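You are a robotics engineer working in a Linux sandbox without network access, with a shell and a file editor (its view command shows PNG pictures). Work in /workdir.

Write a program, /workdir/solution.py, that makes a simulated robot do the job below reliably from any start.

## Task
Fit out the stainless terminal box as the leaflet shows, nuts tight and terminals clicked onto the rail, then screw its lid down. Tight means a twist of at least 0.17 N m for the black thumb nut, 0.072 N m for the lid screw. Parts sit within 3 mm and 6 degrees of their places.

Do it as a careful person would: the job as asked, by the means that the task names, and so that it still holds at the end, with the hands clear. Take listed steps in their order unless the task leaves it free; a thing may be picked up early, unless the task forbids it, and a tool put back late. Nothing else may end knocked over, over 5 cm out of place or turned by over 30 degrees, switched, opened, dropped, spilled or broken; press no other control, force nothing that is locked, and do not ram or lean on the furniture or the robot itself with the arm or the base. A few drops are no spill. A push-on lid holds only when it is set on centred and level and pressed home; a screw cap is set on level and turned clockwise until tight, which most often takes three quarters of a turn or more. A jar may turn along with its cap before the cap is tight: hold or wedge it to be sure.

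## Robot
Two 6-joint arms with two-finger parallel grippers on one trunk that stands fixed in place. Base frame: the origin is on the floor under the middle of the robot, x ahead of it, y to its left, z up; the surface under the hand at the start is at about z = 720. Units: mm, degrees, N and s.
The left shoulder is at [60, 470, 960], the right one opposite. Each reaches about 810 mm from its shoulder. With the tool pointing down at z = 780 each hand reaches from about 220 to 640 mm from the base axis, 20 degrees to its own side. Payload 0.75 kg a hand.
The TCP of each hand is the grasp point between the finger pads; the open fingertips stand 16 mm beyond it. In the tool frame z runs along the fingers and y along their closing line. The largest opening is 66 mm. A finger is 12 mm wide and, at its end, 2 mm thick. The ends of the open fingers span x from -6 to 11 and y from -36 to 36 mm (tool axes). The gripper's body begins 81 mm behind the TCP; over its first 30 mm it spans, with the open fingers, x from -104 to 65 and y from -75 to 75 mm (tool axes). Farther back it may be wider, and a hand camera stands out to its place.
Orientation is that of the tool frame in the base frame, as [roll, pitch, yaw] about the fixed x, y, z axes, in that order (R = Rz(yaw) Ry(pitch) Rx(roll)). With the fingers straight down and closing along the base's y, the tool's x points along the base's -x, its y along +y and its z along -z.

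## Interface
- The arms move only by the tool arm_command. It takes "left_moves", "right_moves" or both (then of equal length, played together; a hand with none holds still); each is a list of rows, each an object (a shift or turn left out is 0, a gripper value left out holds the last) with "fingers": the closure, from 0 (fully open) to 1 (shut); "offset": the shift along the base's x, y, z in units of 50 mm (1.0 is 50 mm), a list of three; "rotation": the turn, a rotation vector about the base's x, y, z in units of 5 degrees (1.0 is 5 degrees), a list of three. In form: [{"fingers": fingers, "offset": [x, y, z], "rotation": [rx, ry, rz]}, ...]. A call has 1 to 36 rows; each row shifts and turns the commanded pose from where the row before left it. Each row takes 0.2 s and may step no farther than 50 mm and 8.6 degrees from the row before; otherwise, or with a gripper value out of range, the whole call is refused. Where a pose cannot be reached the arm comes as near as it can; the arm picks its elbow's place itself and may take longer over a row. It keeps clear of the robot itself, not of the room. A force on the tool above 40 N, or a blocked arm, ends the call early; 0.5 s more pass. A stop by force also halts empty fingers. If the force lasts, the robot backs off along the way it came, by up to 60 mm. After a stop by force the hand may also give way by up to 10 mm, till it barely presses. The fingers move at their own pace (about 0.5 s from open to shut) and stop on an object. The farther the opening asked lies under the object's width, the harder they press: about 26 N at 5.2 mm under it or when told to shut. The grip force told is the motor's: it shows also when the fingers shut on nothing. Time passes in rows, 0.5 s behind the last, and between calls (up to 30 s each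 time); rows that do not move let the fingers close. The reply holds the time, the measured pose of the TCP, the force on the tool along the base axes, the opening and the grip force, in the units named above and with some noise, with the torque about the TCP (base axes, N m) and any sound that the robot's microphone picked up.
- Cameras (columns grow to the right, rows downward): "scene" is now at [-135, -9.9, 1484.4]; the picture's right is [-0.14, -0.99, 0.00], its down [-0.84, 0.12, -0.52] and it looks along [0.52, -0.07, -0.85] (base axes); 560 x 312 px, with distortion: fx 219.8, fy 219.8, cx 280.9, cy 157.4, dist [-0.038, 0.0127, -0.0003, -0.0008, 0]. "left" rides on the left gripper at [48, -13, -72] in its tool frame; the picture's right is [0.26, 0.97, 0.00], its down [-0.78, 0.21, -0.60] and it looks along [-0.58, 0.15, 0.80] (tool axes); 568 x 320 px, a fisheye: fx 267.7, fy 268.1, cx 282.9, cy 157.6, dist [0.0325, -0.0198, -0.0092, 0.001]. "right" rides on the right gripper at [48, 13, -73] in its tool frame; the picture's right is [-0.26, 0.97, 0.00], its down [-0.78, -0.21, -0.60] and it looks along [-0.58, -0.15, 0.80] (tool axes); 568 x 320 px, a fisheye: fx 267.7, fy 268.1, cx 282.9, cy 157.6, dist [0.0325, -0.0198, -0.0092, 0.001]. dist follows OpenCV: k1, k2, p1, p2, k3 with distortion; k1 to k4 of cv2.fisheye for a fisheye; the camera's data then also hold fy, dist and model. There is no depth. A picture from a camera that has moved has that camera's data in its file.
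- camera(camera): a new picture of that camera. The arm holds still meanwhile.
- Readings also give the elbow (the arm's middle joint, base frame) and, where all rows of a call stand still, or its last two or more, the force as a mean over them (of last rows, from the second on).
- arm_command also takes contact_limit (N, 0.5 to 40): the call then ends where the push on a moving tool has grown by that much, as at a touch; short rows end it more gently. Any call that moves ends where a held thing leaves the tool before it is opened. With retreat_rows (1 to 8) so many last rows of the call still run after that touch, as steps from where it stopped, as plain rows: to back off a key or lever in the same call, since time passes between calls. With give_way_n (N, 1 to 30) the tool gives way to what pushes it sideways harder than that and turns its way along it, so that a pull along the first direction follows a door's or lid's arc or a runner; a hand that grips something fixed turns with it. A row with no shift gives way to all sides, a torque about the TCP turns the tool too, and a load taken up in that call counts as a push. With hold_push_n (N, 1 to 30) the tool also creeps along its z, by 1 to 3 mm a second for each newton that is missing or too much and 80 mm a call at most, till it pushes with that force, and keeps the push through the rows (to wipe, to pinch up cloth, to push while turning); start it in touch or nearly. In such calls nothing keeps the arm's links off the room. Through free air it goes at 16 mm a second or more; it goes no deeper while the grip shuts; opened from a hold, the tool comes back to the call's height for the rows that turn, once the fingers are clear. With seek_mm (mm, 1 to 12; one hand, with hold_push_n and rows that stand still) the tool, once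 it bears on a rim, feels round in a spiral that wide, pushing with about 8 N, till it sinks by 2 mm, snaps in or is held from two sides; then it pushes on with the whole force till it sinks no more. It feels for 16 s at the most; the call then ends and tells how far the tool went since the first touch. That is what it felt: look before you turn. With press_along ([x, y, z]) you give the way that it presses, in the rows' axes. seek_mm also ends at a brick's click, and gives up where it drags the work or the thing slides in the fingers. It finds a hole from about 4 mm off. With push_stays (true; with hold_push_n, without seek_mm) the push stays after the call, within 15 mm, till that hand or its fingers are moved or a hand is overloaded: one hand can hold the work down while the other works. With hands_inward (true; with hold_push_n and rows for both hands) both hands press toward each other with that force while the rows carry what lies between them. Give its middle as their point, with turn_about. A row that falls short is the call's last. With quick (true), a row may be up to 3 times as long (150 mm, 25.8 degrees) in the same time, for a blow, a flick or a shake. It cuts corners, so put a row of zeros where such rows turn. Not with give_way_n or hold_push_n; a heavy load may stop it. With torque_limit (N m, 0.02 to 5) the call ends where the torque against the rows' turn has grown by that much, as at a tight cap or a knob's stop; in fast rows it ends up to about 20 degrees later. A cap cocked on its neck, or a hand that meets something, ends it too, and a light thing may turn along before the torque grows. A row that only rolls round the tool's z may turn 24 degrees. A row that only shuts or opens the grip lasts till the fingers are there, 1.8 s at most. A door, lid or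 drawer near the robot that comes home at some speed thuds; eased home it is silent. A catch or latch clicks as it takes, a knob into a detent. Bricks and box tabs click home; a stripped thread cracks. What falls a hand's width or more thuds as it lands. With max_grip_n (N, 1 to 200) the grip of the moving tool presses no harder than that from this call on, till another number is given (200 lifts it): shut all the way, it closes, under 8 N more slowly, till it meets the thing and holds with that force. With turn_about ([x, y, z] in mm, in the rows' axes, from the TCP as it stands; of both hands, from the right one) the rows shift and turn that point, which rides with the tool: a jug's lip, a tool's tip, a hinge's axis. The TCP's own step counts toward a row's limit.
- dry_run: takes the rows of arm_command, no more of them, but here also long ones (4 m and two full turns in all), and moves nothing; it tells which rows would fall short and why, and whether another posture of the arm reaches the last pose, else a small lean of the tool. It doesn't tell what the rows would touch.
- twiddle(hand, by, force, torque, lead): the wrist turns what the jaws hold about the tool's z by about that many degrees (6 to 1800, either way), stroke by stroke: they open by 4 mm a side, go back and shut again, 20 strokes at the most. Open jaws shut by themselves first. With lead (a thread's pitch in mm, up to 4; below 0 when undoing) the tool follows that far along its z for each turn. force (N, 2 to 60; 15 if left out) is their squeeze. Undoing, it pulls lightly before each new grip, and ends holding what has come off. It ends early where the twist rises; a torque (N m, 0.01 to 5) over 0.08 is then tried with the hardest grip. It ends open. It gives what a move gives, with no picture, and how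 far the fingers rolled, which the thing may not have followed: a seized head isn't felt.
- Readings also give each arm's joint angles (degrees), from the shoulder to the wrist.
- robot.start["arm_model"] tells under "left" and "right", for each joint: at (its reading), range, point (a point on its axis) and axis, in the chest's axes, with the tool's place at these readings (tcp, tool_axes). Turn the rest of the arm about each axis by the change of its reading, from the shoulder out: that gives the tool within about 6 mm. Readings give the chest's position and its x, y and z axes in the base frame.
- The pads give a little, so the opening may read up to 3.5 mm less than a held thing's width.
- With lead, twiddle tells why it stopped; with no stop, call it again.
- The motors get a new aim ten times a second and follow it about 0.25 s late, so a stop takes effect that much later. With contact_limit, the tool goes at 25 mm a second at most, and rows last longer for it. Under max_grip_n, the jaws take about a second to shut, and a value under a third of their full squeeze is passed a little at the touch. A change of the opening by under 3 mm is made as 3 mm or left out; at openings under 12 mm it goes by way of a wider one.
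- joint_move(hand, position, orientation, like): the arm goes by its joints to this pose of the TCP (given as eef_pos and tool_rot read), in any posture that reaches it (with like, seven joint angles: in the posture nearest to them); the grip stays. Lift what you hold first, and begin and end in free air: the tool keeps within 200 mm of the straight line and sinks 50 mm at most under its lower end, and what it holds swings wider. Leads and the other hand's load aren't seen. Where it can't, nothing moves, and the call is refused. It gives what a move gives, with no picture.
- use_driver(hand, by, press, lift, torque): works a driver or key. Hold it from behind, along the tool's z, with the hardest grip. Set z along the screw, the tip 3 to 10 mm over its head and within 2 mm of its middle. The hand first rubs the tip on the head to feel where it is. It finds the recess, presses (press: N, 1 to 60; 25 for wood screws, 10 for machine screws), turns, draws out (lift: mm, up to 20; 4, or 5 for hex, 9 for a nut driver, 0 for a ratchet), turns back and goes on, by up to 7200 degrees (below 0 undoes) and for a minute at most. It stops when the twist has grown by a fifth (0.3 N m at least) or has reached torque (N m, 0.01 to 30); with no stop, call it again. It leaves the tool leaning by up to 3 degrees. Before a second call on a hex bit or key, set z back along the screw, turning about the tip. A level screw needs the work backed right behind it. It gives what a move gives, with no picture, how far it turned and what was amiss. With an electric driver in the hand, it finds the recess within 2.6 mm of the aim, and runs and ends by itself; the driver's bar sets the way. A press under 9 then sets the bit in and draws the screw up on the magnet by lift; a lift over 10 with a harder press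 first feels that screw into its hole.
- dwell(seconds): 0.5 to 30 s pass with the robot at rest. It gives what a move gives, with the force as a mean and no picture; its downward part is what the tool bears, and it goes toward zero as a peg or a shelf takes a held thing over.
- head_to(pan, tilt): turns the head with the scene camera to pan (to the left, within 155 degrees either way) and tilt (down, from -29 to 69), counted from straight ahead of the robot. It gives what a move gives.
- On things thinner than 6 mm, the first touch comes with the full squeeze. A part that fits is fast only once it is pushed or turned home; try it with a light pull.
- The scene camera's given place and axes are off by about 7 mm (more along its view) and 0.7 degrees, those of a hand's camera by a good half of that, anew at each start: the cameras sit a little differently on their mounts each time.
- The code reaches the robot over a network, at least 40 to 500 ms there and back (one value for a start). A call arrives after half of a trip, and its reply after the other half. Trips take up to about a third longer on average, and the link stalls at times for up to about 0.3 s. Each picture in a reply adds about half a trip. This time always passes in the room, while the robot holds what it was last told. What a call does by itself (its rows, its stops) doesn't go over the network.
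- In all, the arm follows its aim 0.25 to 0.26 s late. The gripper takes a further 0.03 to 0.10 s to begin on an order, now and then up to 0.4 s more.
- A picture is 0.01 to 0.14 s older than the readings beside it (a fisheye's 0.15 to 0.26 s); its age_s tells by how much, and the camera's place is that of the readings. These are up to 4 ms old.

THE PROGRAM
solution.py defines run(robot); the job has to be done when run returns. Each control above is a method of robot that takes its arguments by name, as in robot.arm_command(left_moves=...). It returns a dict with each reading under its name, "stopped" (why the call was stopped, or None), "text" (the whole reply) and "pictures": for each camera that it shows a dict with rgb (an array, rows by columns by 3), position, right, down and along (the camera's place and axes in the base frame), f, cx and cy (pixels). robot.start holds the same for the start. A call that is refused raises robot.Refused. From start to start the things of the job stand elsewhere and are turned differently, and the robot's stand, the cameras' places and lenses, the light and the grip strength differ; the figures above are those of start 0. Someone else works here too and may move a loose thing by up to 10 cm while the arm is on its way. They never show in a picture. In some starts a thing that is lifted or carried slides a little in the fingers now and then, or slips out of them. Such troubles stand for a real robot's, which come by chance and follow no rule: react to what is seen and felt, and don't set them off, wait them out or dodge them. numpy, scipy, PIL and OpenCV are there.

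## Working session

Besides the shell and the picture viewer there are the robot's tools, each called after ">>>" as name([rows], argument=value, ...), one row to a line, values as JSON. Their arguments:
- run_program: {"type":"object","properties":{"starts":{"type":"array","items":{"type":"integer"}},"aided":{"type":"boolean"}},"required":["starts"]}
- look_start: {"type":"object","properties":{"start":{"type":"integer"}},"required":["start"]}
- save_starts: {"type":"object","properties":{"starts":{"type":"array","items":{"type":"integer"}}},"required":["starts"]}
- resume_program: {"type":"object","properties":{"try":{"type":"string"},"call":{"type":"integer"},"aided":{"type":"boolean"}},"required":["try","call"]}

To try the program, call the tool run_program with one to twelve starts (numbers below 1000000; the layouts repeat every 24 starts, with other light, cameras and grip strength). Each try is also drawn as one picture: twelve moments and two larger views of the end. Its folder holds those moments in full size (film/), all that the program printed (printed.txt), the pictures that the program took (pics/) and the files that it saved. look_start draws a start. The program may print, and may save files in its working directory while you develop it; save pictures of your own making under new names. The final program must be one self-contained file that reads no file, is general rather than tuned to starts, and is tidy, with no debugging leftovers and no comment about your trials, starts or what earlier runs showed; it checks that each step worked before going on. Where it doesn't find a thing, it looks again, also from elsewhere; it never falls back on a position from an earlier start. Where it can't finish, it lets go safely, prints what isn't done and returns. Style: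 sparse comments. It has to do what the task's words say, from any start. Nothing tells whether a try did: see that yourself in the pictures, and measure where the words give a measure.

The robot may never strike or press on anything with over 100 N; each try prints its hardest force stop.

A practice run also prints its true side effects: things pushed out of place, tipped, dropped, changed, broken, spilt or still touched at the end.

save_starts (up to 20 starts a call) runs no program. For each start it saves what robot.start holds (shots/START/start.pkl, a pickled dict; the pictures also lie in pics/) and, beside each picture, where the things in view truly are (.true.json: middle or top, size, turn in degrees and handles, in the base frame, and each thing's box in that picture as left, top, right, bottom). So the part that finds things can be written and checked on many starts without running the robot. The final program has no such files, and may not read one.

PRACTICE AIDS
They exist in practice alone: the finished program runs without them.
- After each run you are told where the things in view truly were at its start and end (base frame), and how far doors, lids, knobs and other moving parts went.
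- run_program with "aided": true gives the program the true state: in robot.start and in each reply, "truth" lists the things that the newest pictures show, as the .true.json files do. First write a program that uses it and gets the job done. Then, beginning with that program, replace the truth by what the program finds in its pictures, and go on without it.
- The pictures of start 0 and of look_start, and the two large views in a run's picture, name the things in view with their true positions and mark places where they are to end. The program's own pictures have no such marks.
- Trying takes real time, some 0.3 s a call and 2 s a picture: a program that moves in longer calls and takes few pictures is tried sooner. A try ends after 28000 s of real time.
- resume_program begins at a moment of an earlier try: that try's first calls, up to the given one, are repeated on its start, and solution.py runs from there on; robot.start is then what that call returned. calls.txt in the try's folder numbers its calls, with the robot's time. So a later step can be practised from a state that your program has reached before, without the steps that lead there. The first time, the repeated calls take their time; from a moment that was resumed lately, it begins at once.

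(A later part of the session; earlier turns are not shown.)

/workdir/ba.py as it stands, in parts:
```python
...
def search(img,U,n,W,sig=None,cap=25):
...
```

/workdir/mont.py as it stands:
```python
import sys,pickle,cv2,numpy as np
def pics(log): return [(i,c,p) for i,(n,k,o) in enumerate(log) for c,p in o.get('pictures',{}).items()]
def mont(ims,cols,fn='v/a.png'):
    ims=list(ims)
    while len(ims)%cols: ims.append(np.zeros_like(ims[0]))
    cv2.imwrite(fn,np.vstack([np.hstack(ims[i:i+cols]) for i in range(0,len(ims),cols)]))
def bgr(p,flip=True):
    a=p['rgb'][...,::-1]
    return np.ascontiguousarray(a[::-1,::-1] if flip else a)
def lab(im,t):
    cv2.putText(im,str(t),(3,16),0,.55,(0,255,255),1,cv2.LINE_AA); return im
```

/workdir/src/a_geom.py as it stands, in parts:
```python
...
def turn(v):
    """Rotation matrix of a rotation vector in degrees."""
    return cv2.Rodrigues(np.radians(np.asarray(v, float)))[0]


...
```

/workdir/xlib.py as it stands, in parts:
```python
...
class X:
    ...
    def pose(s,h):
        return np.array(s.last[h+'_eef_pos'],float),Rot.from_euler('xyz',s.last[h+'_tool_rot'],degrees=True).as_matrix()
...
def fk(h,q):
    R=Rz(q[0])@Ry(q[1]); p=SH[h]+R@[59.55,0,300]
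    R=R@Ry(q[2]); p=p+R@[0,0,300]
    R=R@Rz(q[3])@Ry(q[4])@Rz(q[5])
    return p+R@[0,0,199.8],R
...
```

View /workdir/v/a.png

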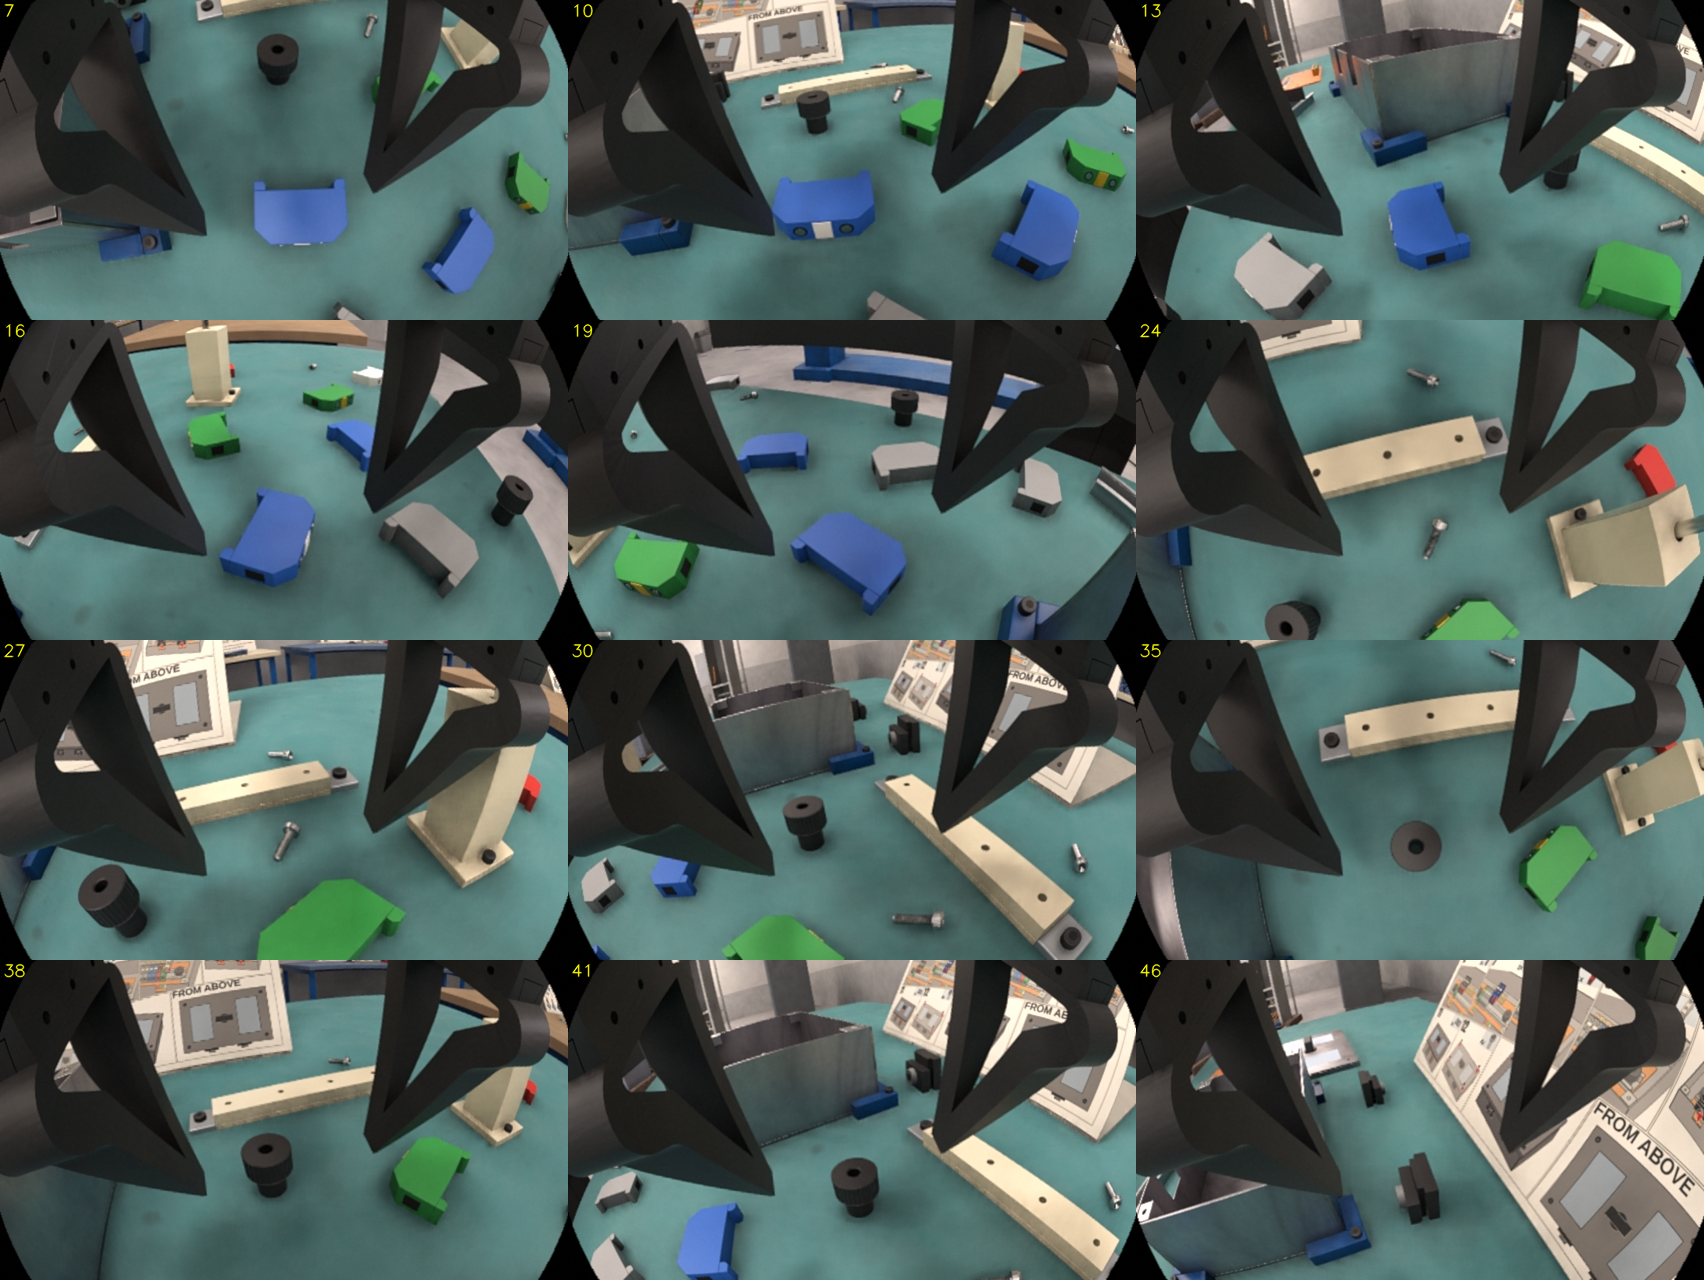

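View /workdir/v/b.png

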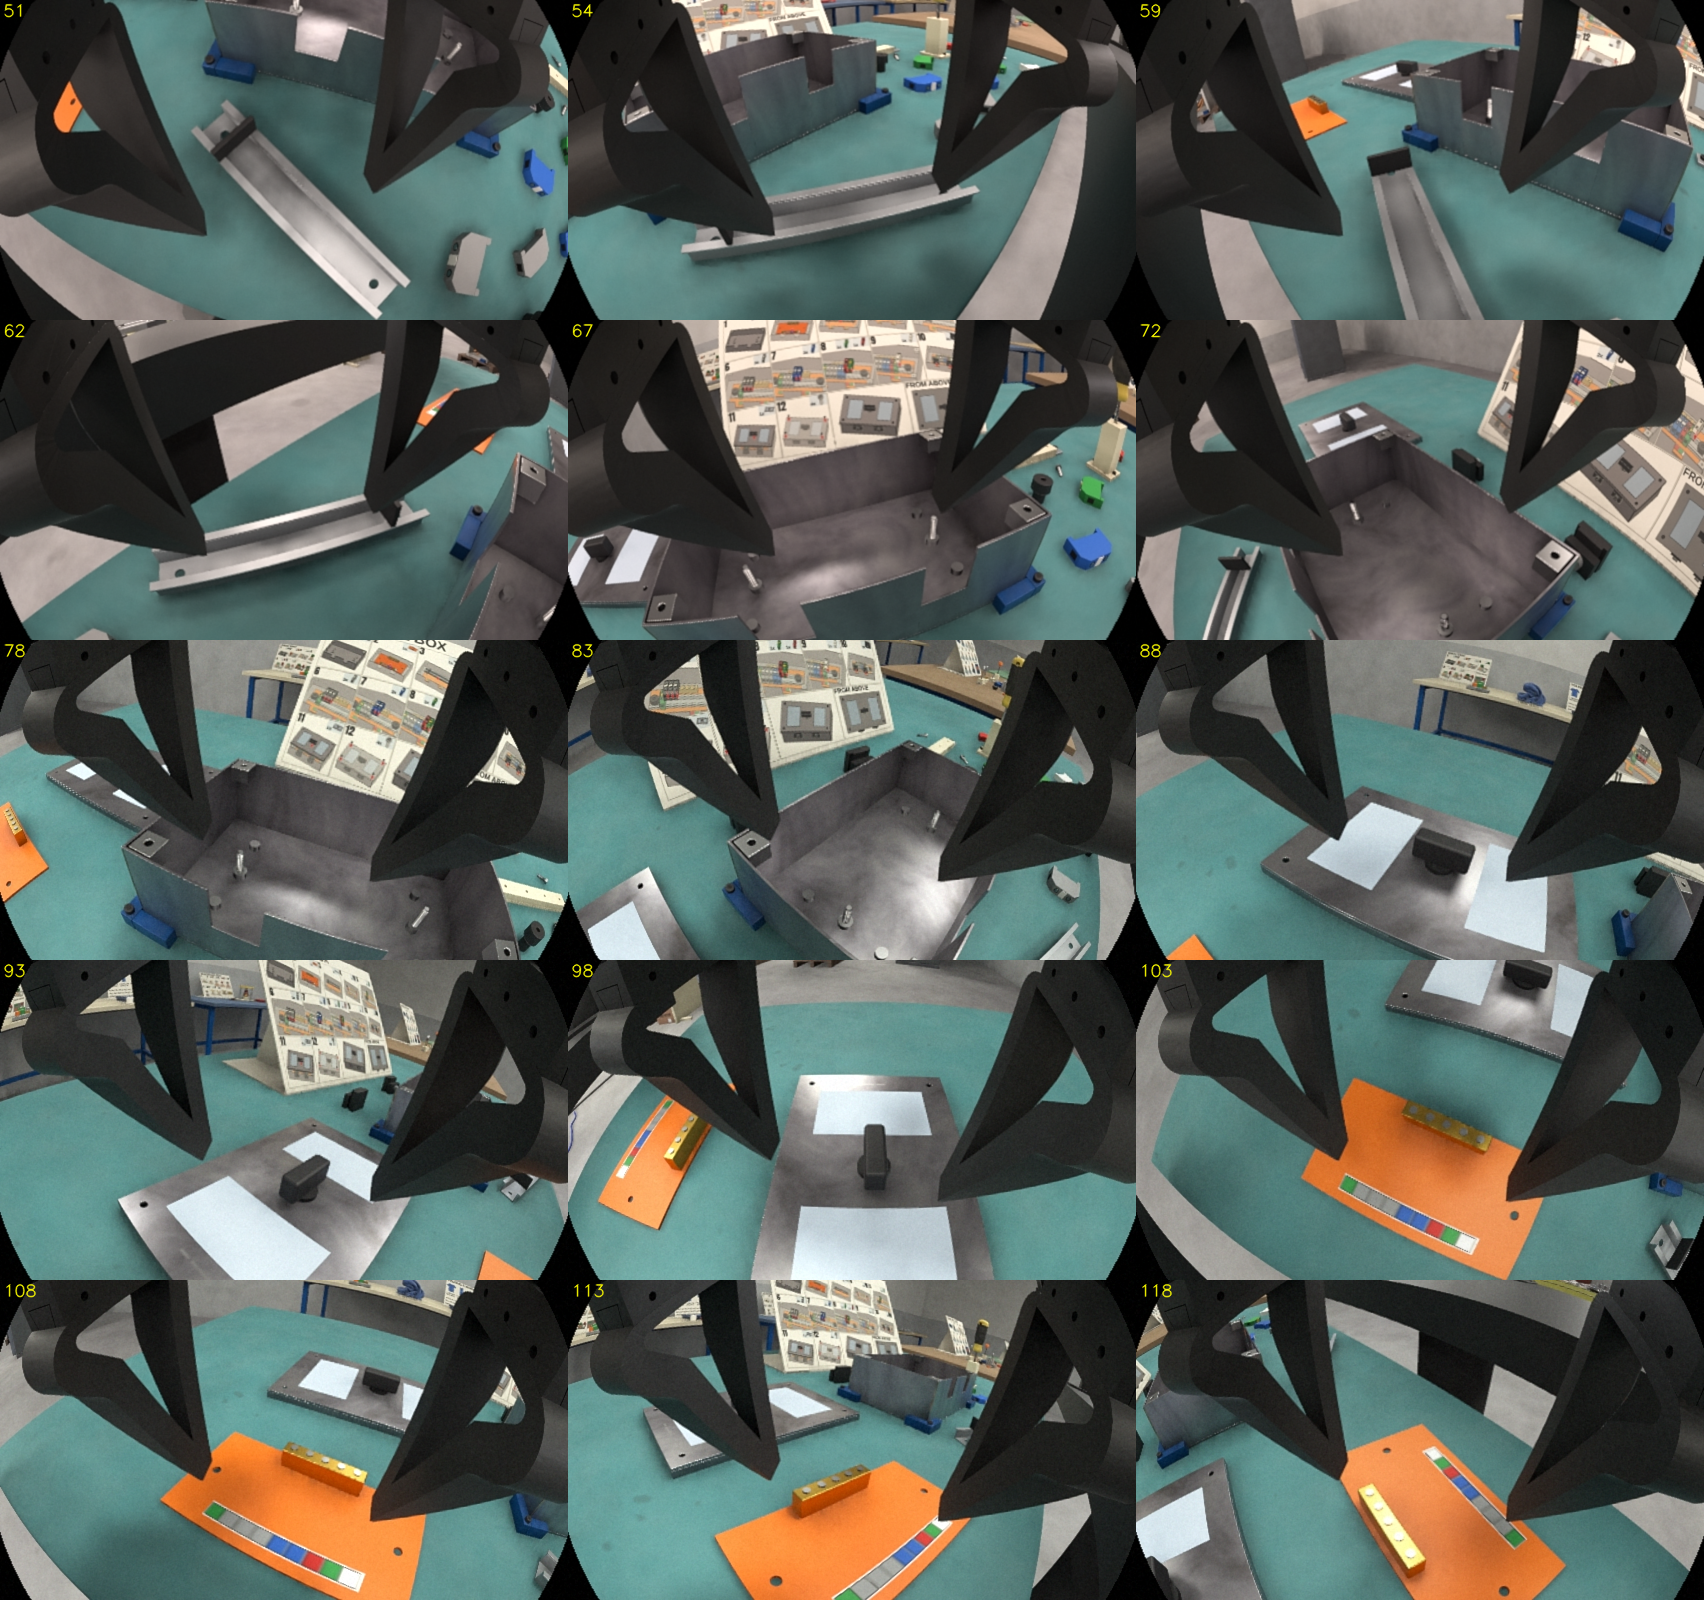

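```bash
cd /workdir; cat f3.py; cat g1.py; python3 - <<E
import pickle,numpy as np
print(pickle.load(open('fing.pkl','rb')))
d=pickle.load(open('shots/0/start.pkl','rb'))
for c,p in d['pictures'].items(): print({k:v for k,v in p.items() if k!='rgb'})
views,O,S=pickle.load(open('ba2.pkl','rb')); print({k:round(float(v),1) for k,v in S.items()}); print([v['id'] for v in views])
E
cat runs/008_start0/calls.txt | head -5
```

```text
from f1 import *
P,M=pickle.load(open('fing.pkl','rb'))
ids=list(range(10))+list(range(15,20))
for i in ids:
    v=V[i]; a=cv2.GaussianBlur(v['rgb'].astype(np.float32),(0,0),1.2); mx=a.max(2); ch=mx-a.min(2)
    v['f']=((mx<75)&(ch<12+.1*mx))[::2,::2]; v['b']=((mx>110)|(ch>22))[::2,::2]
tip=[(-1.2,0,15.3),(8.9,0,15.3),(-1.2,1,15.3),(8.9,1,15.3)]
def hulls(x):
    pyr=np.array(tip+[(-17.2,4.3,-30),(17.7,4.3,-30),(17.7,22,-30),(-12,22,-30)])
    a=np.radians([-120,-60,-20,20,60,100])
    cyl=np.array([(x[0]+x[2]*np.cos(t),y,x[1]+x[2]*np.sin(t)) for t in a for y in (x[3],x[4])]+[(17.7,4.3,-30),(17.7,22,-30)])
    base=np.array([(-17.2,4.3,-30),(17.7,4.3,-30),(17.7,22,-30),(-12,22,-30)]+list(x[5:].reshape(-1,3)))
    return [pyr,cyl,base]
def render(H,w,Mm,s=2):
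    m=np.zeros((320//s,568//s),np.uint8); I=inv(Mm)
    for h in H:
        t=np.array([0,.25,.5])[:,None,None,None]; pts=(h[None,:,None]*(1-t)+h[None,None]*t).reshape(-1,3)
        for k in (1,-1):
            U=proj(apply(I,(pts+[0,w/2,0])*[1,k,1]))/s; cv2.fillConvexPoly(m,cv2.convexHull((U*16).astype(np.int32)),1,8,4)
    return m>0
x=np.array([17,-52,9,5,25, -27,7,-56, -22,30,-56, 20,6,-76, 20,27,-76, -22,8,-76, -22,30,-76.])
def cost(x):
    H=hulls(x); c=0
    for i in ids:
        v=V[i]; m=render(H,v['w'],M[v['m']]); c+=(m&v['b']).sum()+2*(~m&v['f']).sum()
    return c+((x-x0)**2).sum()*4
x0=x.copy(); c=cost(x)
for st in (3,2,1,1,.5):
    for j in range(len(x)):
        for sg in (1,-1):
            while True:
                y=x.copy(); y[j]+=sg*st; d=cost(y)
                if d>=c: break
                x,c=y,d
    print(st,c,x)
ims=[]
for i in (0,5,2,7,3,8,4,9,15,17):
    v=V[i]; im=(255*(v['rgb'][...,::-1]/255)**.55).astype(np.uint8).copy(); m=render(hulls(x),v['w'],M[v['m']],1)
    cv2.drawContours(im,cv2.findContours(m.astype(np.uint8),cv2.RETR_LIST,cv2.CHAIN_APPROX_NONE)[0],-1,(0,0,255),1); ims.append(np.ascontiguousarray(im[::-1,::-1]))
mont(ims[:9],3)
from shapes0 import *
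from mont import *
d=pickle.load(open('ba2.pkl','rb')); print(type(d),[type(x) for x in d]); views=d[0]; print(views[0].keys(),len(views))
def zoom(v,P,half,n=300,g=.6):
    C=v['C']; z=unit(np.array(P)-C[:3,3]); x=unit(np.cross(z,EZ)); y=np.cross(z,x); a=np.linspace(-half,half,n); A,Bv=np.meshgrid(a,a)
    W=np.array(P)+A.reshape(-1,1)*x+Bv.reshape(-1,1)*y; U=proj(apply(inv(C),W)).astype(np.float32).reshape(n,n,2)
    return cv2.remap((255*(v['rgb'][...,::-1]/255)**g).astype(np.uint8),U[...,0],U[...,1],cv2.INTER_CUBIC)
def seen(P,dmax):
    out=[]
    for i,v in enumerate(views):
        Q=apply(inv(v['C']),np.array([P],float)); u=proj(Q)[0].astype(int)
        if Q[0,2]>0 and 5<u[0]<563 and 5<u[1]<315 and not v['mask'][u[1],u[0]] and np.linalg.norm(Q)<dmax: out.append((np.linalg.norm(Q),i))
    return [i for _,i in sorted(out)]
if __name__=='__main__':
  ims=[]
  for P,h,n in (((597,-160,737),35,6),((613,12,737),35,6),((497,-348,723),18,6),((470,-455,800),130,6)):
    s=seen(P,900)[:n]; ims+=[lab(zoom(views[i],P,h),i) for i in s]+[np.zeros((300,300,3),np.uint8)]*(n-len(s))
  mont(ims,6)
(array([ -1.17311315,   8.91945959,  15.32574815,  -0.03112893,
         0.94905849, -17.18402631,   4.33785911,  15.4       ,
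         3.2       , -12.        ,  23.        ,  17.65561424,
        22.0814038 ]), [array([[ 2.59561665e-01, -7.73766633e-01, -5.77852005e-01,
         4.79046077e+01],
       [ 9.65713961e-01,  2.04911700e-01,  1.59398058e-01,
        -1.18016113e+01],
       [-4.92826175e-03, -5.99413374e-01,  8.00424462e-01,
        -7.63512762e+01],
       [ 0.00000000e+00,  0.00000000e+00,  0.00000000e+00,
         1.00000000e+00]]), array([[-2.66860619e-01, -7.76157397e-01, -5.71283734e-01,
         4.84131375e+01],
       [ 9.63727609e-01, -2.12575571e-01, -1.61371379e-01,
         1.52010477e+01],
       [ 3.80862365e-03, -5.93625573e-01,  8.04732361e-01,
        -7.51209482e+01],
       [ 0.00000000e+00,  0.00000000e+00,  0.00000000e+00,
         1.00000000e+00]]), array([[ 2.79952411e-01, -7.69851928e-01, -5.73545688e-01,
         5.11123010e+01],
       [ 9.59681257e-01,  2.08695447e-01,  1.88303201e-01,
        -1.61091316e+01],
       [-2.52692088e-02, -6.03136982e-01,  7.97237260e-01,
        -7.18515857e+01],
       [ 0.00000000e+00,  0.00000000e+00,  0.00000000e+00,
         1.00000000e+00]]), array([[-2.60056285e-01, -7.73417059e-01, -5.78097554e-01,
         4.60400620e+01],
       [ 9.65592881e-01, -2.08953965e-01, -1.54818049e-01,
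         1.09519203e+01],
       [-1.05685577e-03, -5.98468289e-01,  8.01145798e-01,
        -7.06208121e+01],
       [ 0.00000000e+00,  0.00000000e+00,  0.00000000e+00,
         1.00000000e+00]])])
{'position': array([-135. ,   -9.9, 1484.4]), 'right': array([-0.1353, -0.9908,  0.    ]), 'down': array([-0.8442,  0.1153, -0.5235]), 'along': array([ 0.5187, -0.0708, -0.852 ]), 'f': 219.8, 'cx': 280.9, 'cy': 157.4, 'fy': 219.8, 'dist': array([-0.038 ,  0.0127, -0.0003, -0.0008,  0.    ]), 'model': 'radial', 'age_s': 0.108}
{'position': array([ 306.4, -209.1, 1103.8]), 'right': array([ 0.2551,  0.9667, -0.0179]), 'down': array([ 0.7851, -0.1964,  0.5874]), 'along': array([ 0.5643, -0.1639, -0.8091]), 'f': 267.7, 'cx': 282.9, 'cy': 157.6, 'fy': 268.1, 'dist': array([ 0.0325, -0.0198, -0.0092,  0.001 ]), 'model': 'fisheye', 'age_s': 0.163}
{'position': array([ 297.9,   64. , 1088.1]), 'right': array([-0.2526,  0.9674,  0.0206]), 'down': array([0.7853, 0.1925, 0.5885]), 'along': array([ 0.5653,  0.1647, -0.8083]), 'f': 267.7, 'cx': 282.9, 'cy': 157.6, 'fy': 268.1, 'dist': array([ 0.0325, -0.0198, -0.0092,  0.001 ]), 'model': 'fisheye', 'age_s': 0.183}
{'t_l': 24.0, 't_w': 6.0, 't_f': 4.8, 't_fw': 5.8, 't_h': 32.8, 't_cu': 8.1, 't_cv': 8.1, 'n_r': 12.0, 'n_h': 28.0, 'n_k': 15.8, 'n_hr': 7.0, 'n_hole': 3.2, 'p_l': 94.0, 'p_w': 50.0, 'p_t': 2.8, 'p_hx': 77.1, 'p_hy': -0.1, 'p_hr': 3.5, 'p_bx': 34.7, 'p_by0': 33.4, 'p_by1': 45.8, 'p_bh': 20.1, 'p_sx0': -58.1, 'p_sx1': 59.5, 'p_sy0': -40.0, 'p_sy1': -28.0, 'r_l': 92.0, 'r_w': 17.5, 'r_iw': 11.6, 'r_h': 14.7, 'r_t': 1.5, 'r_px0': -62.1, 'r_px1': -59.0, 'r_pw': 17.2, 'r_ph': 34.0, 'r_hx': 77.2, 'r_hr': 3.4, 'l_l': 124.0, 'l_w': 79.0, 'l_h': 10.6, 'l_hx': 108.4, 'l_hy': 63.2, 'l_hr': 2.7, 'l_wx0': 35.0, 'l_wx1': 95.6, 'l_wy': 52.3, 'l_kx':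 23.2, 'l_ky': 7.5, 'l_kz0': 16.1, 'l_kz1': 35.2, 'b_l': 120.1, 'b_w': 75.0, 'b_h': 73.5, 'b_t': 1.5, 'b_nx0': 29.9, 'b_nx1': 59.9, 'b_nz': 39.3, 'b_hx': 108.0, 'b_hy': 62.9, 'b_hr': 2.5, 'b_c': 8.7, 'b_cz': 73.5, 'b_cz0': 73.1, 'b_sx': 78.1, 'b_sy': 0.2, 'b_sr': 3.0, 'b_sz': 29.7, 'b_fz': 2.0, 'b_px': 80.1, 'b_py': 38.0, 'b_pr': 4.8, 'b_pz': 8.9, 'j_g': 1.0, 'j_w': 11.5, 'j_l': 29.6, 'j_h': 13.2, 's_l': 76.5, 's_w': 12.2, 's_h': 12.5, 's_p': 44.7, 's_r': 5.2}
[(0, 'right'), (0, 'left'), (7, 'right'), (10, 'right'), (13, 'right'), (16, 'right'), (19, 'right'), (24, 'right'), (27, 'right'), (30, 'right'), (35, 'right'), (38, 'right'), (41, 'right'), (46, 'right'), (51, 'right'), (54, 'right'), (59, 'right'), (62, 'right'), (67, 'right'), (72, 'right'), (78, 'left'), (83, 'left'), (88, 'left'), (93, 'left'), (98, 'left'), (103, 'left'), (108, 'left'), (113, 'left'), (118, 'left')]
1 1.0 s arm_command
2 2.6 s arm_command
3 3.3 s arm_command
4 4.1 s arm_command
5 4.8 s arm_command
```

```bash
cd /workdir
cat > src/b_kin.py <<'E'


# ---------------------------------------------------------------- arm kinematics, in the shoulder's frame

UPPER_ARM, FOREARM, HAND = np.array([59.55, 0.0, 300.0]), 300.0, 199.8
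CRANK = np.degrees(np.arctan2(UPPER_ARM[0], UPPER_ARM[2]))
JOINT_AXES = (2, 1, 1, 2, 1, 2)
JOINT_LOW = np.array([-110, -60, CRANK + 14, -165, 14, -168])
JOINT_HIGH = np.array([110, 67, 150, 165, 121, 168])


def rotations(axis, degrees):
    a = np.radians(degrees)
    R = np.zeros(np.shape(a) + (3, 3))
    i, j = (axis + 1) % 3, (axis + 2) % 3
    R[..., axis, axis] = 1
    R[..., i, i] = R[..., j, j] = np.cos(a)
    R[..., j, i] = np.sin(a)
    R[..., i, j] = -R[..., j, i]
    return R


def chain(q):
    """Tool pose, joint axes and points on them, for any stack of joint angles."""
    R, p = np.eye(3), np.zeros(q.shape[:-1] + (3,))
    axes, points = [], []
    for j, link in enumerate((0 * EZ, UPPER_ARM, FOREARM * EZ, 0 * EZ, 0 * EZ, HAND * EZ)):
        R = R @ rotations(JOINT_AXES[j], q[..., j])
        axes.append(R[..., JOINT_AXES[j]])
        points.append(p)
        p = p + R @ link
    T = np.zeros(q.shape[:-1] + (4, 4))
    T[..., :3, :3], T[..., :3, 3], T[..., 3, 3] = R, p, 1
    return T, np.stack(axes, -2), np.stack(points, -2)


def forward(q):
    return chain(q)[0]


def backward(T):
    """Joint angles, elbow up, for any stack of tool poses; the elbow's is nan out of reach."""
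    R = T[..., :3, :3]
    w = T[..., :3, 3] - HAND * R[..., 2]
    r, a = np.hypot(w[..., 0], w[..., 1]), np.linalg.norm(UPPER_ARM)
    c = (r ** 2 + w[..., 2] ** 2 - a ** 2 - FOREARM ** 2) / (2 * a * FOREARM)
    bend = np.arccos(np.clip(c, -1, 1))
    waist = np.degrees(np.arctan2(w[..., 1], w[..., 0]))
    shoulder = np.degrees(np.arctan2(r, w[..., 2]) - np.arctan2(FOREARM * np.sin(bend), a + FOREARM * np.cos(bend))) - CRANK
    elbow = np.degrees(bend) + CRANK
    M = np.swapaxes(rotations(2, waist) @ rotations(1, shoulder + elbow), -1, -2) @ R
    wrist = np.degrees([np.arctan2(M[..., 1, 2], M[..., 0, 2]), np.arccos(np.clip(M[..., 2, 2], -1, 1)),
                        np.arctan2(M[..., 2, 1], -M[..., 2, 0])])
    return np.stack([waist, shoulder, np.where(c <= 1, elbow, np.nan), *wrist], -1)


def joint_jacobian(q):
    """Nudge of the tool per degree of each joint."""
    T, axes, points = chain(q)
    return np.r_[np.radians(np.cross(axes, T[:3, 3] - points)).T, axes.T]


def within_range(q):
    return ((q > JOINT_LOW) & (q < JOINT_HIGH)).all(-1)


def refine(q, T, sigma):
    """Rounded joint readings made finer by a reading of the tool's pose."""
    w = 1 / np.repeat(sigma, 3)
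    A = np.r_[joint_jacobian(q) * w[:, None], np.eye(6) / 0.04]
    return q + np.linalg.lstsq(A, np.r_[gap(T, forward(q)) * w, np.zeros(6)], rcond=None)[0]
E
cat > build.sh <<'E'
cd /workdir; cat src/*.py > job.py
E
sh build.sh
cat > solution.py <<'E'
import sys,os,pickle; sys.path.insert(0,'/workdir')
from job import *
SH={'left':np.array([60,470,960.]),'right':np.array([60,-470,960.])}
SG={'left':np.array([-1,1,1,-1,1,-1.]),'right':np.ones(6)}
H=('left','right')
def run(robot):
    n=int(os.getcwd().split('start')[-1]); rng=np.random.default_rng(n)
    rec=[('start',None,robot.start)]; aim={}
    def meas(o,h):
        T=pose(o[h+'_eef_pos']-SH[h],Rotation.from_euler('xyz',o[h+'_tool_rot'],degrees=True).as_matrix())
        return refine(np.array(o[h+'_joint angles'])[[0,1,3,4,5,6]]*SG[h],T,(.04,.03))
    def Q(h,p,yaw=0,pitch=0,roll=0):
        return backward(pose(np.array(p)-SH[h],turn([0,0,yaw])@turn([0,-pitch,0])@turn([roll,0,0])@np.diag([-1.,1,-1])))
    def go(tag,goal,zeros=0,**k):
        n=1
        while True:
            rows={}
            for h,q in goal.items():
                T=forward(np.linspace(aim[h],q,n+1)); rows[h]=np.array([gap(b,a) for a,b in zip(T,T[1:])]+[np.zeros(6)]*zeros)
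            if all(np.linalg.norm(r[:,:3],axis=1).max()<49 and np.linalg.norm(r[:,3:],axis=1).max()<8.4 for r in rows.values()): break
            n+=1
        for i in range(0,n+zeros,36):
            o=robot.arm_command(**{h+'_moves':[{'offset':(d[:3]/50).tolist(),'rotation':(d[3:]/5).tolist()} for d in r[i:i+36]] for h,r in rows.items()},**k)
        aim.update(goal); rec.append((tag,dict(aim),o))
        if o['stopped']: print(tag,o['stopped'])
    def pic(c): rec.append(('pic',dict(aim),robot.camera(camera=c)))
    for h in H:
        T=forward(meas(robot.start,h)); T[2,3]=1060-960; aim[h]=backward(T)
        robot.joint_move(hand=h,position=(T[:3,3]+SH[h]).tolist(),orientation=Rotation.from_matrix(T[:3,:3]).as_euler('xyz',degrees=True).tolist())
    park={h:np.array([s*35,-25,105,0,85,0.]) for h,s in zip(H,(1,-1))}
    go('park',park,2); rec.append(('head',dict(aim),robot.head_to(pan=0,tilt=52))); pic('scene')
    for h,V in (('right',[(400,-150,0,-10),(420,-150,60,0),(300,-300,0,-15),(300,-520,0,-15),(500,-330,0,-10),(520,-520,0,0),(520,-130,30,15),(300,-60,60,-10)]),
                ('left',[(400,130,0,-10),(420,130,-60,0),(300,300,0,-15),(500,300,0,0),(520,130,-30,15),(300,80,-60,-10)])):
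        for x,y,yaw,pitch in V:
            go('view',{h:Q(h,(x,y,1005),yaw,pitch)},2); pic(h)
        go('park',{h:park[h]})
    for i in range(14):
        g={}
        for h,s in zip(H,(1,-1)):
            while True:
                q=np.array([s*rng.uniform(10,50),rng.uniform(-20,66),rng.uniform(20,110) if i%2 else rng.uniform(17,40),rng.uniform(-80,80),rng.uniform(15,118),rng.uniform(-120,120)])
                if forward(np.linspace(aim[h],q,20))[:,2,3].min()+960>970: break
            g[h]=q
        go('big',g); go('wait',g)
        for j in range(3):
            go('small',{h:aim[h]+rng.choice([-1,1],6)*rng.uniform(1.5,3,6)*[1,1,.7,.5,.5,1] for h in H})
        go('wait',dict(aim))
    pickle.dump(rec,open('rec.pkl','wb')); print('time',rec[-1][2]['time'])
E
python3 - <<E
import sys; sys.path.insert(0,'/workdir')
from job import *
import xlib
q=np.array([20,30,70,30,60,40.]); print(backward(forward(q)), forward(q)[:3,3]+[60,-470,960], xlib.fk('right',np.radians(q))[0])
SH={'left':np.array([60,470,960.]),'right':np.array([60,-470,960.])}
def Q(h,p,yaw=0,pitch=0,roll=0):
        return backward(pose(np.array(p)-SH[h],turn([0,0,yaw])@turn([0,-pitch,0])@turn([roll,0,0])@np.diag([-1.,1,-1])))
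for h,V in (('right',[(400,-150,0,-10),(420,-150,60,0),(300,-300,0,-15),(300,-520,0,-15),(500,-330,0,-10),(520,-520,0,0),(520,-130,30,15),(300,-60,60,-10)]),
                ('left',[(400,130,0,-10),(420,130,-60,0),(300,300,0,-15),(500,300,0,0),(520,130,-30,15),(300,80,-60,-10)])):
        for x,y,yaw,pitch in V: print(Q(h,(x,y,1005),yaw,pitch).round())
print(chain(np.array([-35,-25,105,0,85,0.]))[2]+SH['right'],forward(np.array([-35,-25,105,0,85,0.]))[:3,3]+SH['right'])
E
```

```text
[20. 30. 70. 30. 60. 40.] [ 565.45 -193.96  973.02] [ 565.45 -193.96  973.02]
[40. 28. 61.  7. 98. 41.]
[ 42.  25.  65.   0.  90. -18.]
[ 30.  -3. 105.   7.  91.  29.]
[-10. -11. 114.  -3.  92.  -9.]
[ 16.  28.  60.   3. 101.  17.]
[-6. 21. 72.  0. 87. -6.]
[37. 35. 49. -2. 80.  7.]
[ 60.  32.  54.  -0. 104.  -0.]
[-42.  31.  56.  -7. 100. -43.]
[-43.  28.  60.   0.  92.  17.]
[-30.  -3. 105.  -7.  91. -29.]
[-21.  23.  69.   0.  88. -21.]
[-37.  35.  49.   2.  80.  -7.]
[-59.  28.  61.   0. 101.   2.]
[[  60.   -470.    960.  ]
 [  60.   -470.    960.  ]
 [   0.35 -428.24 1257.06]
 [ 242.37 -597.69 1309.15]
 [ 242.37 -597.69 1309.15]
 [ 242.37 -597.69 1309.15]] [ 284.73 -627.35 1116.16]
```

>>> run_program(starts=[0,1,2,3,4,5,6,7,8,9,10,11])

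```text
start 0: the program ran to its end; ended at 189 s after 121 calls; force stops 0; side effects: none; picture: runs/009_start0/film.png
truly, at the start (base frame, mm): mounting plate middle [332.0, 290.0, 730.0], turned -96.0 degrees; terminal rail middle [292.0, -21.0, 737.0], turned -120.0 degrees; cable entry middle [613.0, 12.0, 737.0], turned 84.0 degrees; cable entry middle [597.0, -160.0, 737.0], turned -101.0 degrees; stainless lid middle [546.0, 254.0, 738.0], turned -92.0 degrees; black thumb nut middle [231.0, -281.0, 734.0], turned 161.0 degrees; black thumb nut middle [469.0, -269.0, 734.0], turned -42.0 degrees; green terminal middle [439.0, -349.0, 726.0], turned 27.0 degrees; grey terminal middle [281.0, -165.0, 726.0], turned 86.0 degrees; grey terminal middle [299.0, -256.0, 726.0], turned -145.0 degrees; grey terminal middle [212.0, -548.0, 726.0], turned -169.0 degrees; blue terminal middle [380.0, -258.0, 726.0], turned 166.0 degrees; blue terminal middle [325.0, -349.0, 726.0], turned -151.0 degrees; fuse terminal middle [488.0, -517.0, 726.0], turned -72.0 degrees; green terminal middle [343.0, -435.0, 726.0], turned 135.0 degrees; end stop middle [283.0, -523.0, 726.0], turned 142.0 degrees
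truly, at the end (base frame, mm): mounting plate middle [332.0, 290.0, 730.0], turned -96.0 degrees; terminal rail middle [292.0, -21.0, 737.0], turned -120.0 degrees; cable entry middle [613.0, 12.0, 737.0], turned 84.0 degrees; cable entry middle [597.0, -160.0, 737.0], turned -101.0 degrees; stainless lid middle [546.0, 254.0, 738.0], turned -92.0 degrees; black thumb nut middle [231.0, -281.0, 734.0], turned 161.0 degrees; black thumb nut middle [469.0, -269.0, 734.0], turned -42.0 degrees; green terminal middle [439.0, -349.0, 726.0], turned 27.0 degrees; grey terminal middle [281.0, -165.0, 726.0], turned 86.0 degrees; grey terminal middle [299.0, -256.0, 726.0], turned -145.0 degrees; blue terminal middle [380.0, -258.0, 726.0], turned 166.0 degrees; blue terminal middle [325.0, -349.0, 726.0], turned -151.0 degrees; fuse terminal middle [488.0, -517.0, 726.0], turned -72.0 degrees; green terminal middle [343.0, -435.0, 726.0], turned 135.0 degrees; end stop middle [283.0, -523.0, 726.0], turned 142.0 degrees
time 188.8

start 1: the simulator could not run this start; take another

start 2: the simulator could not run this start; take another

start 3: the program ran to its end; ended at 169 s after 119 calls; force stops 2, the hardest at 40 N; side effects: none; picture: runs/009_start3/film.png
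truly, at the start (base frame, mm): mounting plate middle [331.0, 423.0, 730.0], turned -75.0 degrees; terminal rail middle [276.0, 200.0, 737.0], turned -112.0 degrees; cable entry middle [283.0, 23.0, 737.0], turned 86.0 degrees; cable entry middle [247.0, -92.0, 737.0], turned -9.0 degrees; stainless lid middle [529.0, 371.0, 738.0], turned -84.0 degrees; black thumb nut middle [358.0, -75.0, 734.0], turned -103.0 degrees; black thumb nut middle [354.0, -193.0, 734.0], turned -152.0 degrees; green terminal middle [625.0, -268.0, 726.0], turned -31.0 degrees; grey terminal middle [472.0, -266.0, 726.0], turned 119.0 degrees; grey terminal middle [392.0, -258.0, 726.0], turned -72.0 degrees; grey terminal middle [621.0, -137.0, 726.0], turned 115.0 degrees; blue terminal middle [345.0, 3.0, 726.0], turned 163.0 degrees; blue terminal middle [466.0, -149.0, 726.0], turned -80.0 degrees; fuse terminal middle [578.0, -388.0, 726.0], turned 68.0 degrees; green terminal middle [529.0, -297.0, 736.0], turned -163.0 degrees; end stop middle [265.0, -227.0, 726.0], turned -108.0 degrees
truly, at the end (base frame, mm): mounting plate middle [331.0, 423.0, 730.0], turned -75.0 degrees; terminal rail middle [276.0, 200.0, 737.0], turned -112.0 degrees; cable entry middle [283.0, 23.0, 737.0], turned 86.0 degrees; cable entry middle [247.0, -92.0, 737.0], turned -9.0 degrees; stainless lid middle [529.0, 371.0, 738.0], turned -84.0 degrees; black thumb nut middle [358.0, -75.0, 734.0], turned -103.0 degrees; black thumb nut middle [354.0, -193.0, 734.0], turned -152.0 degrees; green terminal middle [625.0, -268.0, 726.0], turned -31.0 degrees; grey terminal middle [472.0, -266.0, 726.0], turned 119.0 degrees; grey terminal middle [392.0, -258.0, 726.0], turned -72.0 degrees;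 grey terminal middle [621.0, -137.0, 726.0], turned 115.0 degrees; blue terminal middle [345.0, 3.0, 726.0], turned 163.0 degrees; blue terminal middle [466.0, -149.0, 726.0], turned -80.0 degrees; fuse terminal middle [578.0, -388.0, 726.0], turned 68.0 degrees; green terminal middle [529.0, -297.0, 736.0], turned -163.0 degrees; end stop middle [265.0, -227.0, 726.0], turned -108.0 degrees
big stopped in row 15 (left hand): the arm was blocked; the commanded pose is now the measured one
small stopped in row 1 (left hand): the arm was blocked; the commanded pose is now the measured one
big stopped in row 3 (left hand): the arm was blocked; the commanded pose is now the measured one
small stopped in row 1 (left hand): the arm was blocked; the commanded pose is now the measured one
small stopped in row 2 (left hand): the force on the tool passed its limit at 40 N (the readings are from after the stop); the commanded pose is now the measured one
wait stopped in row 1 (left hand): the arm was blocked; the commanded pose is now the measured one
small stopped in row 1 (left hand): the arm was blocked; the commanded pose is now the measured one
big stopped in row 2 (left hand): the arm was blocked; the commanded pose is now the measured one
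wait stopped in row 1 (left hand): the force on the tool passed its limit at 40 N (the readings are from after the stop); the commanded pose is now the measured one
small stopped in row 2 (left hand): the arm was blocked; the commanded pose is now the measured one
time 169.3

start 4: the simulator could not run this start; take another

start 5: the simulator could not run this start; take another

start 6: the program ran to its end; ended at 199 s after 119 calls; force stops 0; side effects: none; picture: runs/009_start6/film.png
truly, at the start (base frame, mm): mounting plate middle [298.0, 338.0, 730.0], turned -76.0 degrees; terminal rail middle [244.0, 96.0, 737.0], turned -85.0 degrees; cable entry middle [528.0, -357.0, 737.0], turned 81.0 degrees; cable entry middle [338.0, -76.0, 737.0], turned 106.0 degrees; stainless lid middle [499.0, 373.0, 738.0], turned 102.0 degrees; black thumb nut middle [232.0, -248.0, 734.0], turned 99.0 degrees; black thumb nut middle [336.0, 57.0, 734.0], turned -121.0 degrees; green terminal middle [330.0, -19.0, 726.0], turned 88.0 degrees; grey terminal middle [381.0, -251.0, 726.0], turned 74.0 degrees; grey terminal middle [609.0, -134.0, 726.0], turned 161.0 degrees; grey terminal middle [238.0, -53.0, 726.0], turned -151.0 degrees; blue terminal middle [471.0, -137.0, 726.0], turned 131.0 degrees; blue terminal middle [380.0, -346.0, 726.0], turned 132.0 degrees; fuse terminal middle [437.0, -439.0, 726.0], turned -163.0 degrees; green terminal middle [268.0, -415.0, 726.0], turned 103.0 degrees; end stop middle [371.0, -162.0, 726.0], turned -118.0 degrees
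truly, at the end (base frame, mm): mounting plate middle [298.0, 338.0, 730.0], turned -76.0 degrees; terminal rail middle [244.0, 96.0, 737.0], turned -85.0 degrees; cable entry middle [528.0, -357.0, 737.0], turned 81.0 degrees; cable entry middle [338.0, -76.0, 737.0], turned 106.0 degrees; stainless lid middle [499.0, 373.0, 738.0], turned 102.0 degrees; black thumb nut middle [232.0, -248.0, 734.0], turned 99.0 degrees; black thumb nut middle [336.0, 57.0, 734.0], turned -121.0 degrees; green terminal middle [330.0, -19.0, 726.0], turned 88.0 degrees; grey terminal middle [381.0, -251.0, 726.0], turned 74.0 degrees; grey terminal middle [609.0, -134.0, 726.0], turned 161.0 degrees; grey terminal middle [238.0, -53.0, 726.0], turned -151.0 degrees; blue terminal middle [471.0, -137.0, 726.0], turned 131.0 degrees; blue terminal middle [380.0, -346.0, 726.0], turned 132.0 degrees; fuse terminal middle [437.0, -439.0, 726.0], turned -163.0 degrees; green terminal middle [268.0, -415.0, 726.0], turned 103.0 degrees; end stop middle [371.0, -162.0, 726.0], turned -118.0 degrees
time 198.5

start 7: the simulator could not run this start; take another

start 8: the program crashed; ended at 0 s after 1 calls; force stops 0; side effects: none; picture: runs/009_start8/film.png
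truly, at the start (base frame, mm): mounting plate middle [321.0, 251.0, 730.0], turned 117.0 degrees; terminal rail middle [293.0, 32.0, 737.0], turned 52.0 degrees; cable entry middle [253.0, -437.0, 737.0], turned -98.0 degrees; stainless lid middle [532.0, 227.0, 738.0], turned -103.0 degrees; black thumb nut middle [291.0, -135.0, 734.0], turned -82.0 degrees; black thumb nut middle [282.0, -198.0, 734.0], turned -88.0 degrees; green terminal middle [371.0, -353.0, 726.0], turned 152.0 degrees; grey terminal middle [336.0, -573.0, 726.0], turned 148.0 degrees; grey terminal middle [473.0, -332.0, 726.0], turned -25.0 degrees; grey terminal middle [321.0, -459.0, 726.0], turned -50.0 degrees; blue terminal middle [479.0, -243.0, 726.0], turned -17.0 degrees; blue terminal middle [255.0, -549.0, 726.0], turned 132.0 degrees; fuse terminal middle [275.0, -306.0, 726.0], turned 51.0 degrees; green terminal middle [475.0, -507.0, 726.0], turned 149.0 degrees; end stop middle [362.0, -208.0, 726.0], turned -102.0 degrees; lid screw middle [284.0, -379.0, 723.0], turned -165.0 degrees
truly, at the end (base frame, mm): mounting plate middle [321.0, 251.0, 730.0], turned 117.0 degrees; terminal rail middle [293.0, 32.0, 737.0], turned 52.0 degrees; cable entry middle [253.0, -437.0, 737.0], turned -98.0 degrees; stainless lid middle [532.0, 227.0, 738.0], turned -103.0 degrees; black thumb nut middle [291.0, -135.0, 734.0], turned -82.0 degrees; black thumb nut middle [282.0, -198.0, 734.0], turned -88.0 degrees; green terminal middle [371.0, -353.0, 726.0], turned 152.0 degrees; grey terminal middle [336.0, -573.0, 726.0], turned 148.0 degrees; grey terminal middle [473.0, -332.0, 726.0], turned -25.0 degrees; grey terminal middle [321.0, -459.0, 726.0], turned -50.0 degrees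; blue terminal middle [479.0, -243.0, 726.0], turned -17.0 degrees; blue terminal middle [255.0, -549.0, 726.0], turned 132.0 degrees; fuse terminal middle [275.0, -306.0, 726.0], turned 51.0 degrees; green terminal middle [475.0, -507.0, 726.0], turned 149.0 degrees; end stop middle [362.0, -208.0, 726.0], turned -102.0 degrees; lid screw middle [284.0, -379.0, 723.0], turned -165.0 degrees
Traceback (most recent call last):
  File "solution.py", line 29, in run
    robot.joint_move(hand=h,position=(T[:3,3]+SH[h]).tolist(),orientation=Rotation.from_matrix(T[:3,:3]).as_euler('xyz',degrees=True).tolist())
    ~~~~~~~~~~~~~~~~^^^^^^^^^^^^^^^^^^^^^^^^^^^^^^^^^^^^^^^^^^^^^^^^^^^^^^^^^^^^^^^^^^^^^^^^^^^^^^^^^^^^^^^^^^^^^^^^^^^^^^^^^^^^^^^^^^^^^^^^^^^
Refused: it found no way there; nothing moved

start 9: the program ran to its end; ended at 147 s after 119 calls; force stops 7, the hardest at 40 N; side effects: none; picture: runs/009_start9/film.png
truly, at the start (base frame, mm): mounting plate middle [331.0, 216.0, 730.0], turned 80.0 degrees; terminal rail middle [279.0, 3.0, 737.0], turned -89.0 degrees; cable entry middle [469.0, -242.0, 737.0], turned -37.0 degrees; cable entry middle [342.0, -57.0, 737.0], turned -148.0 degrees; stainless lid middle [585.0, 340.0, 738.0], turned -15.0 degrees; black thumb nut middle [238.0, -223.0, 734.0], turned 19.0 degrees; black thumb nut middle [275.0, -157.0, 734.0], turned -99.0 degrees; green terminal middle [465.0, -314.0, 726.0], turned -44.0 degrees; grey terminal middle [373.0, -431.0, 726.0], turned -79.0 degrees; grey terminal middle [381.0, -620.0, 726.0], turned -22.0 degrees; grey terminal middle [518.0, -538.0, 726.0], turned 128.0 degrees; blue terminal middle [398.0, -541.0, 726.0], turned -94.0 degrees; blue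 terminal middle [626.0, -347.0, 726.0], turned 138.0 degrees; fuse terminal middle [353.0, -355.0, 726.0], turned 129.0 degrees; green terminal middle [265.0, -294.0, 726.0], turned 161.0 degrees; end stop middle [342.0, -244.0, 726.0], turned 51.0 degrees
truly, at the end (base frame, mm): mounting plate middle [331.0, 216.0, 730.0], turned 80.0 degrees; terminal rail middle [279.0, 3.0, 737.0], turned -89.0 degrees; cable entry middle [469.0, -242.0, 737.0], turned -37.0 degrees; cable entry middle [342.0, -57.0, 737.0], turned -148.0 degrees; stainless lid middle [585.0, 340.0, 738.0], turned -15.0 degrees; black thumb nut middle [238.0, -223.0, 734.0], turned 19.0 degrees; black thumb nut middle [275.0, -157.0, 734.0], turned -99.0 degrees; green terminal middle [465.0, -314.0, 726.0], turned -44.0 degrees; grey terminal middle [373.0, -431.0, 726.0], turned -79.0 degrees; grey terminal middle [381.0, -620.0, 726.0], turned -22.0 degrees; grey terminal middle [518.0, -538.0, 726.0], turned 128.0 degrees; blue terminal middle [398.0, -541.0, 726.0], turned -94.0 degrees; blue terminal middle [626.0, -347.0, 726.0], turned 138.0 degrees; fuse terminal middle [353.0, -355.0, 726.0], turned 129.0 degrees; green terminal middle [265.0, -294.0, 726.0], turned 161.0 degrees; end stop middle [342.0, -244.0, 726.0], turned 51.0 degrees
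small stopped in row 1 (right hand): the force on the tool passed its limit at 40 N (the readings are from after the stop); the commanded pose is now the measured one
small stopped in row 1 (right hand): the force on the tool passed its limit at 40 N (the readings are from after the stop); the commanded pose is now the measured one
small stopped in row 1 (right hand): the force on the tool passed its limit at 40 N (the readings are from after the stop); the commanded pose is now the measured one
big stopped in row 2 (right hand): the force on the tool passed its limit at 40 N (the readings are from after the stop); the commanded pose is now the measured one
small stopped in row 1 (right hand): the force on the tool passed its limit at 40 N (the readings are from after the stop); the commanded pose is now the measured one
small stopped in row 1 (right hand): the force on the tool passed its limit at 40 N (the readings are from after the stop); the commanded pose is now the measured one
small stopped in row 1 (right hand): the force on the tool passed its limit at 40 N (the readings are from after the stop); the commanded pose is now the measured one
time 146.8

start 10: the simulator could not run this start; take another

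start 11: the simulator could not run this start; take another
```

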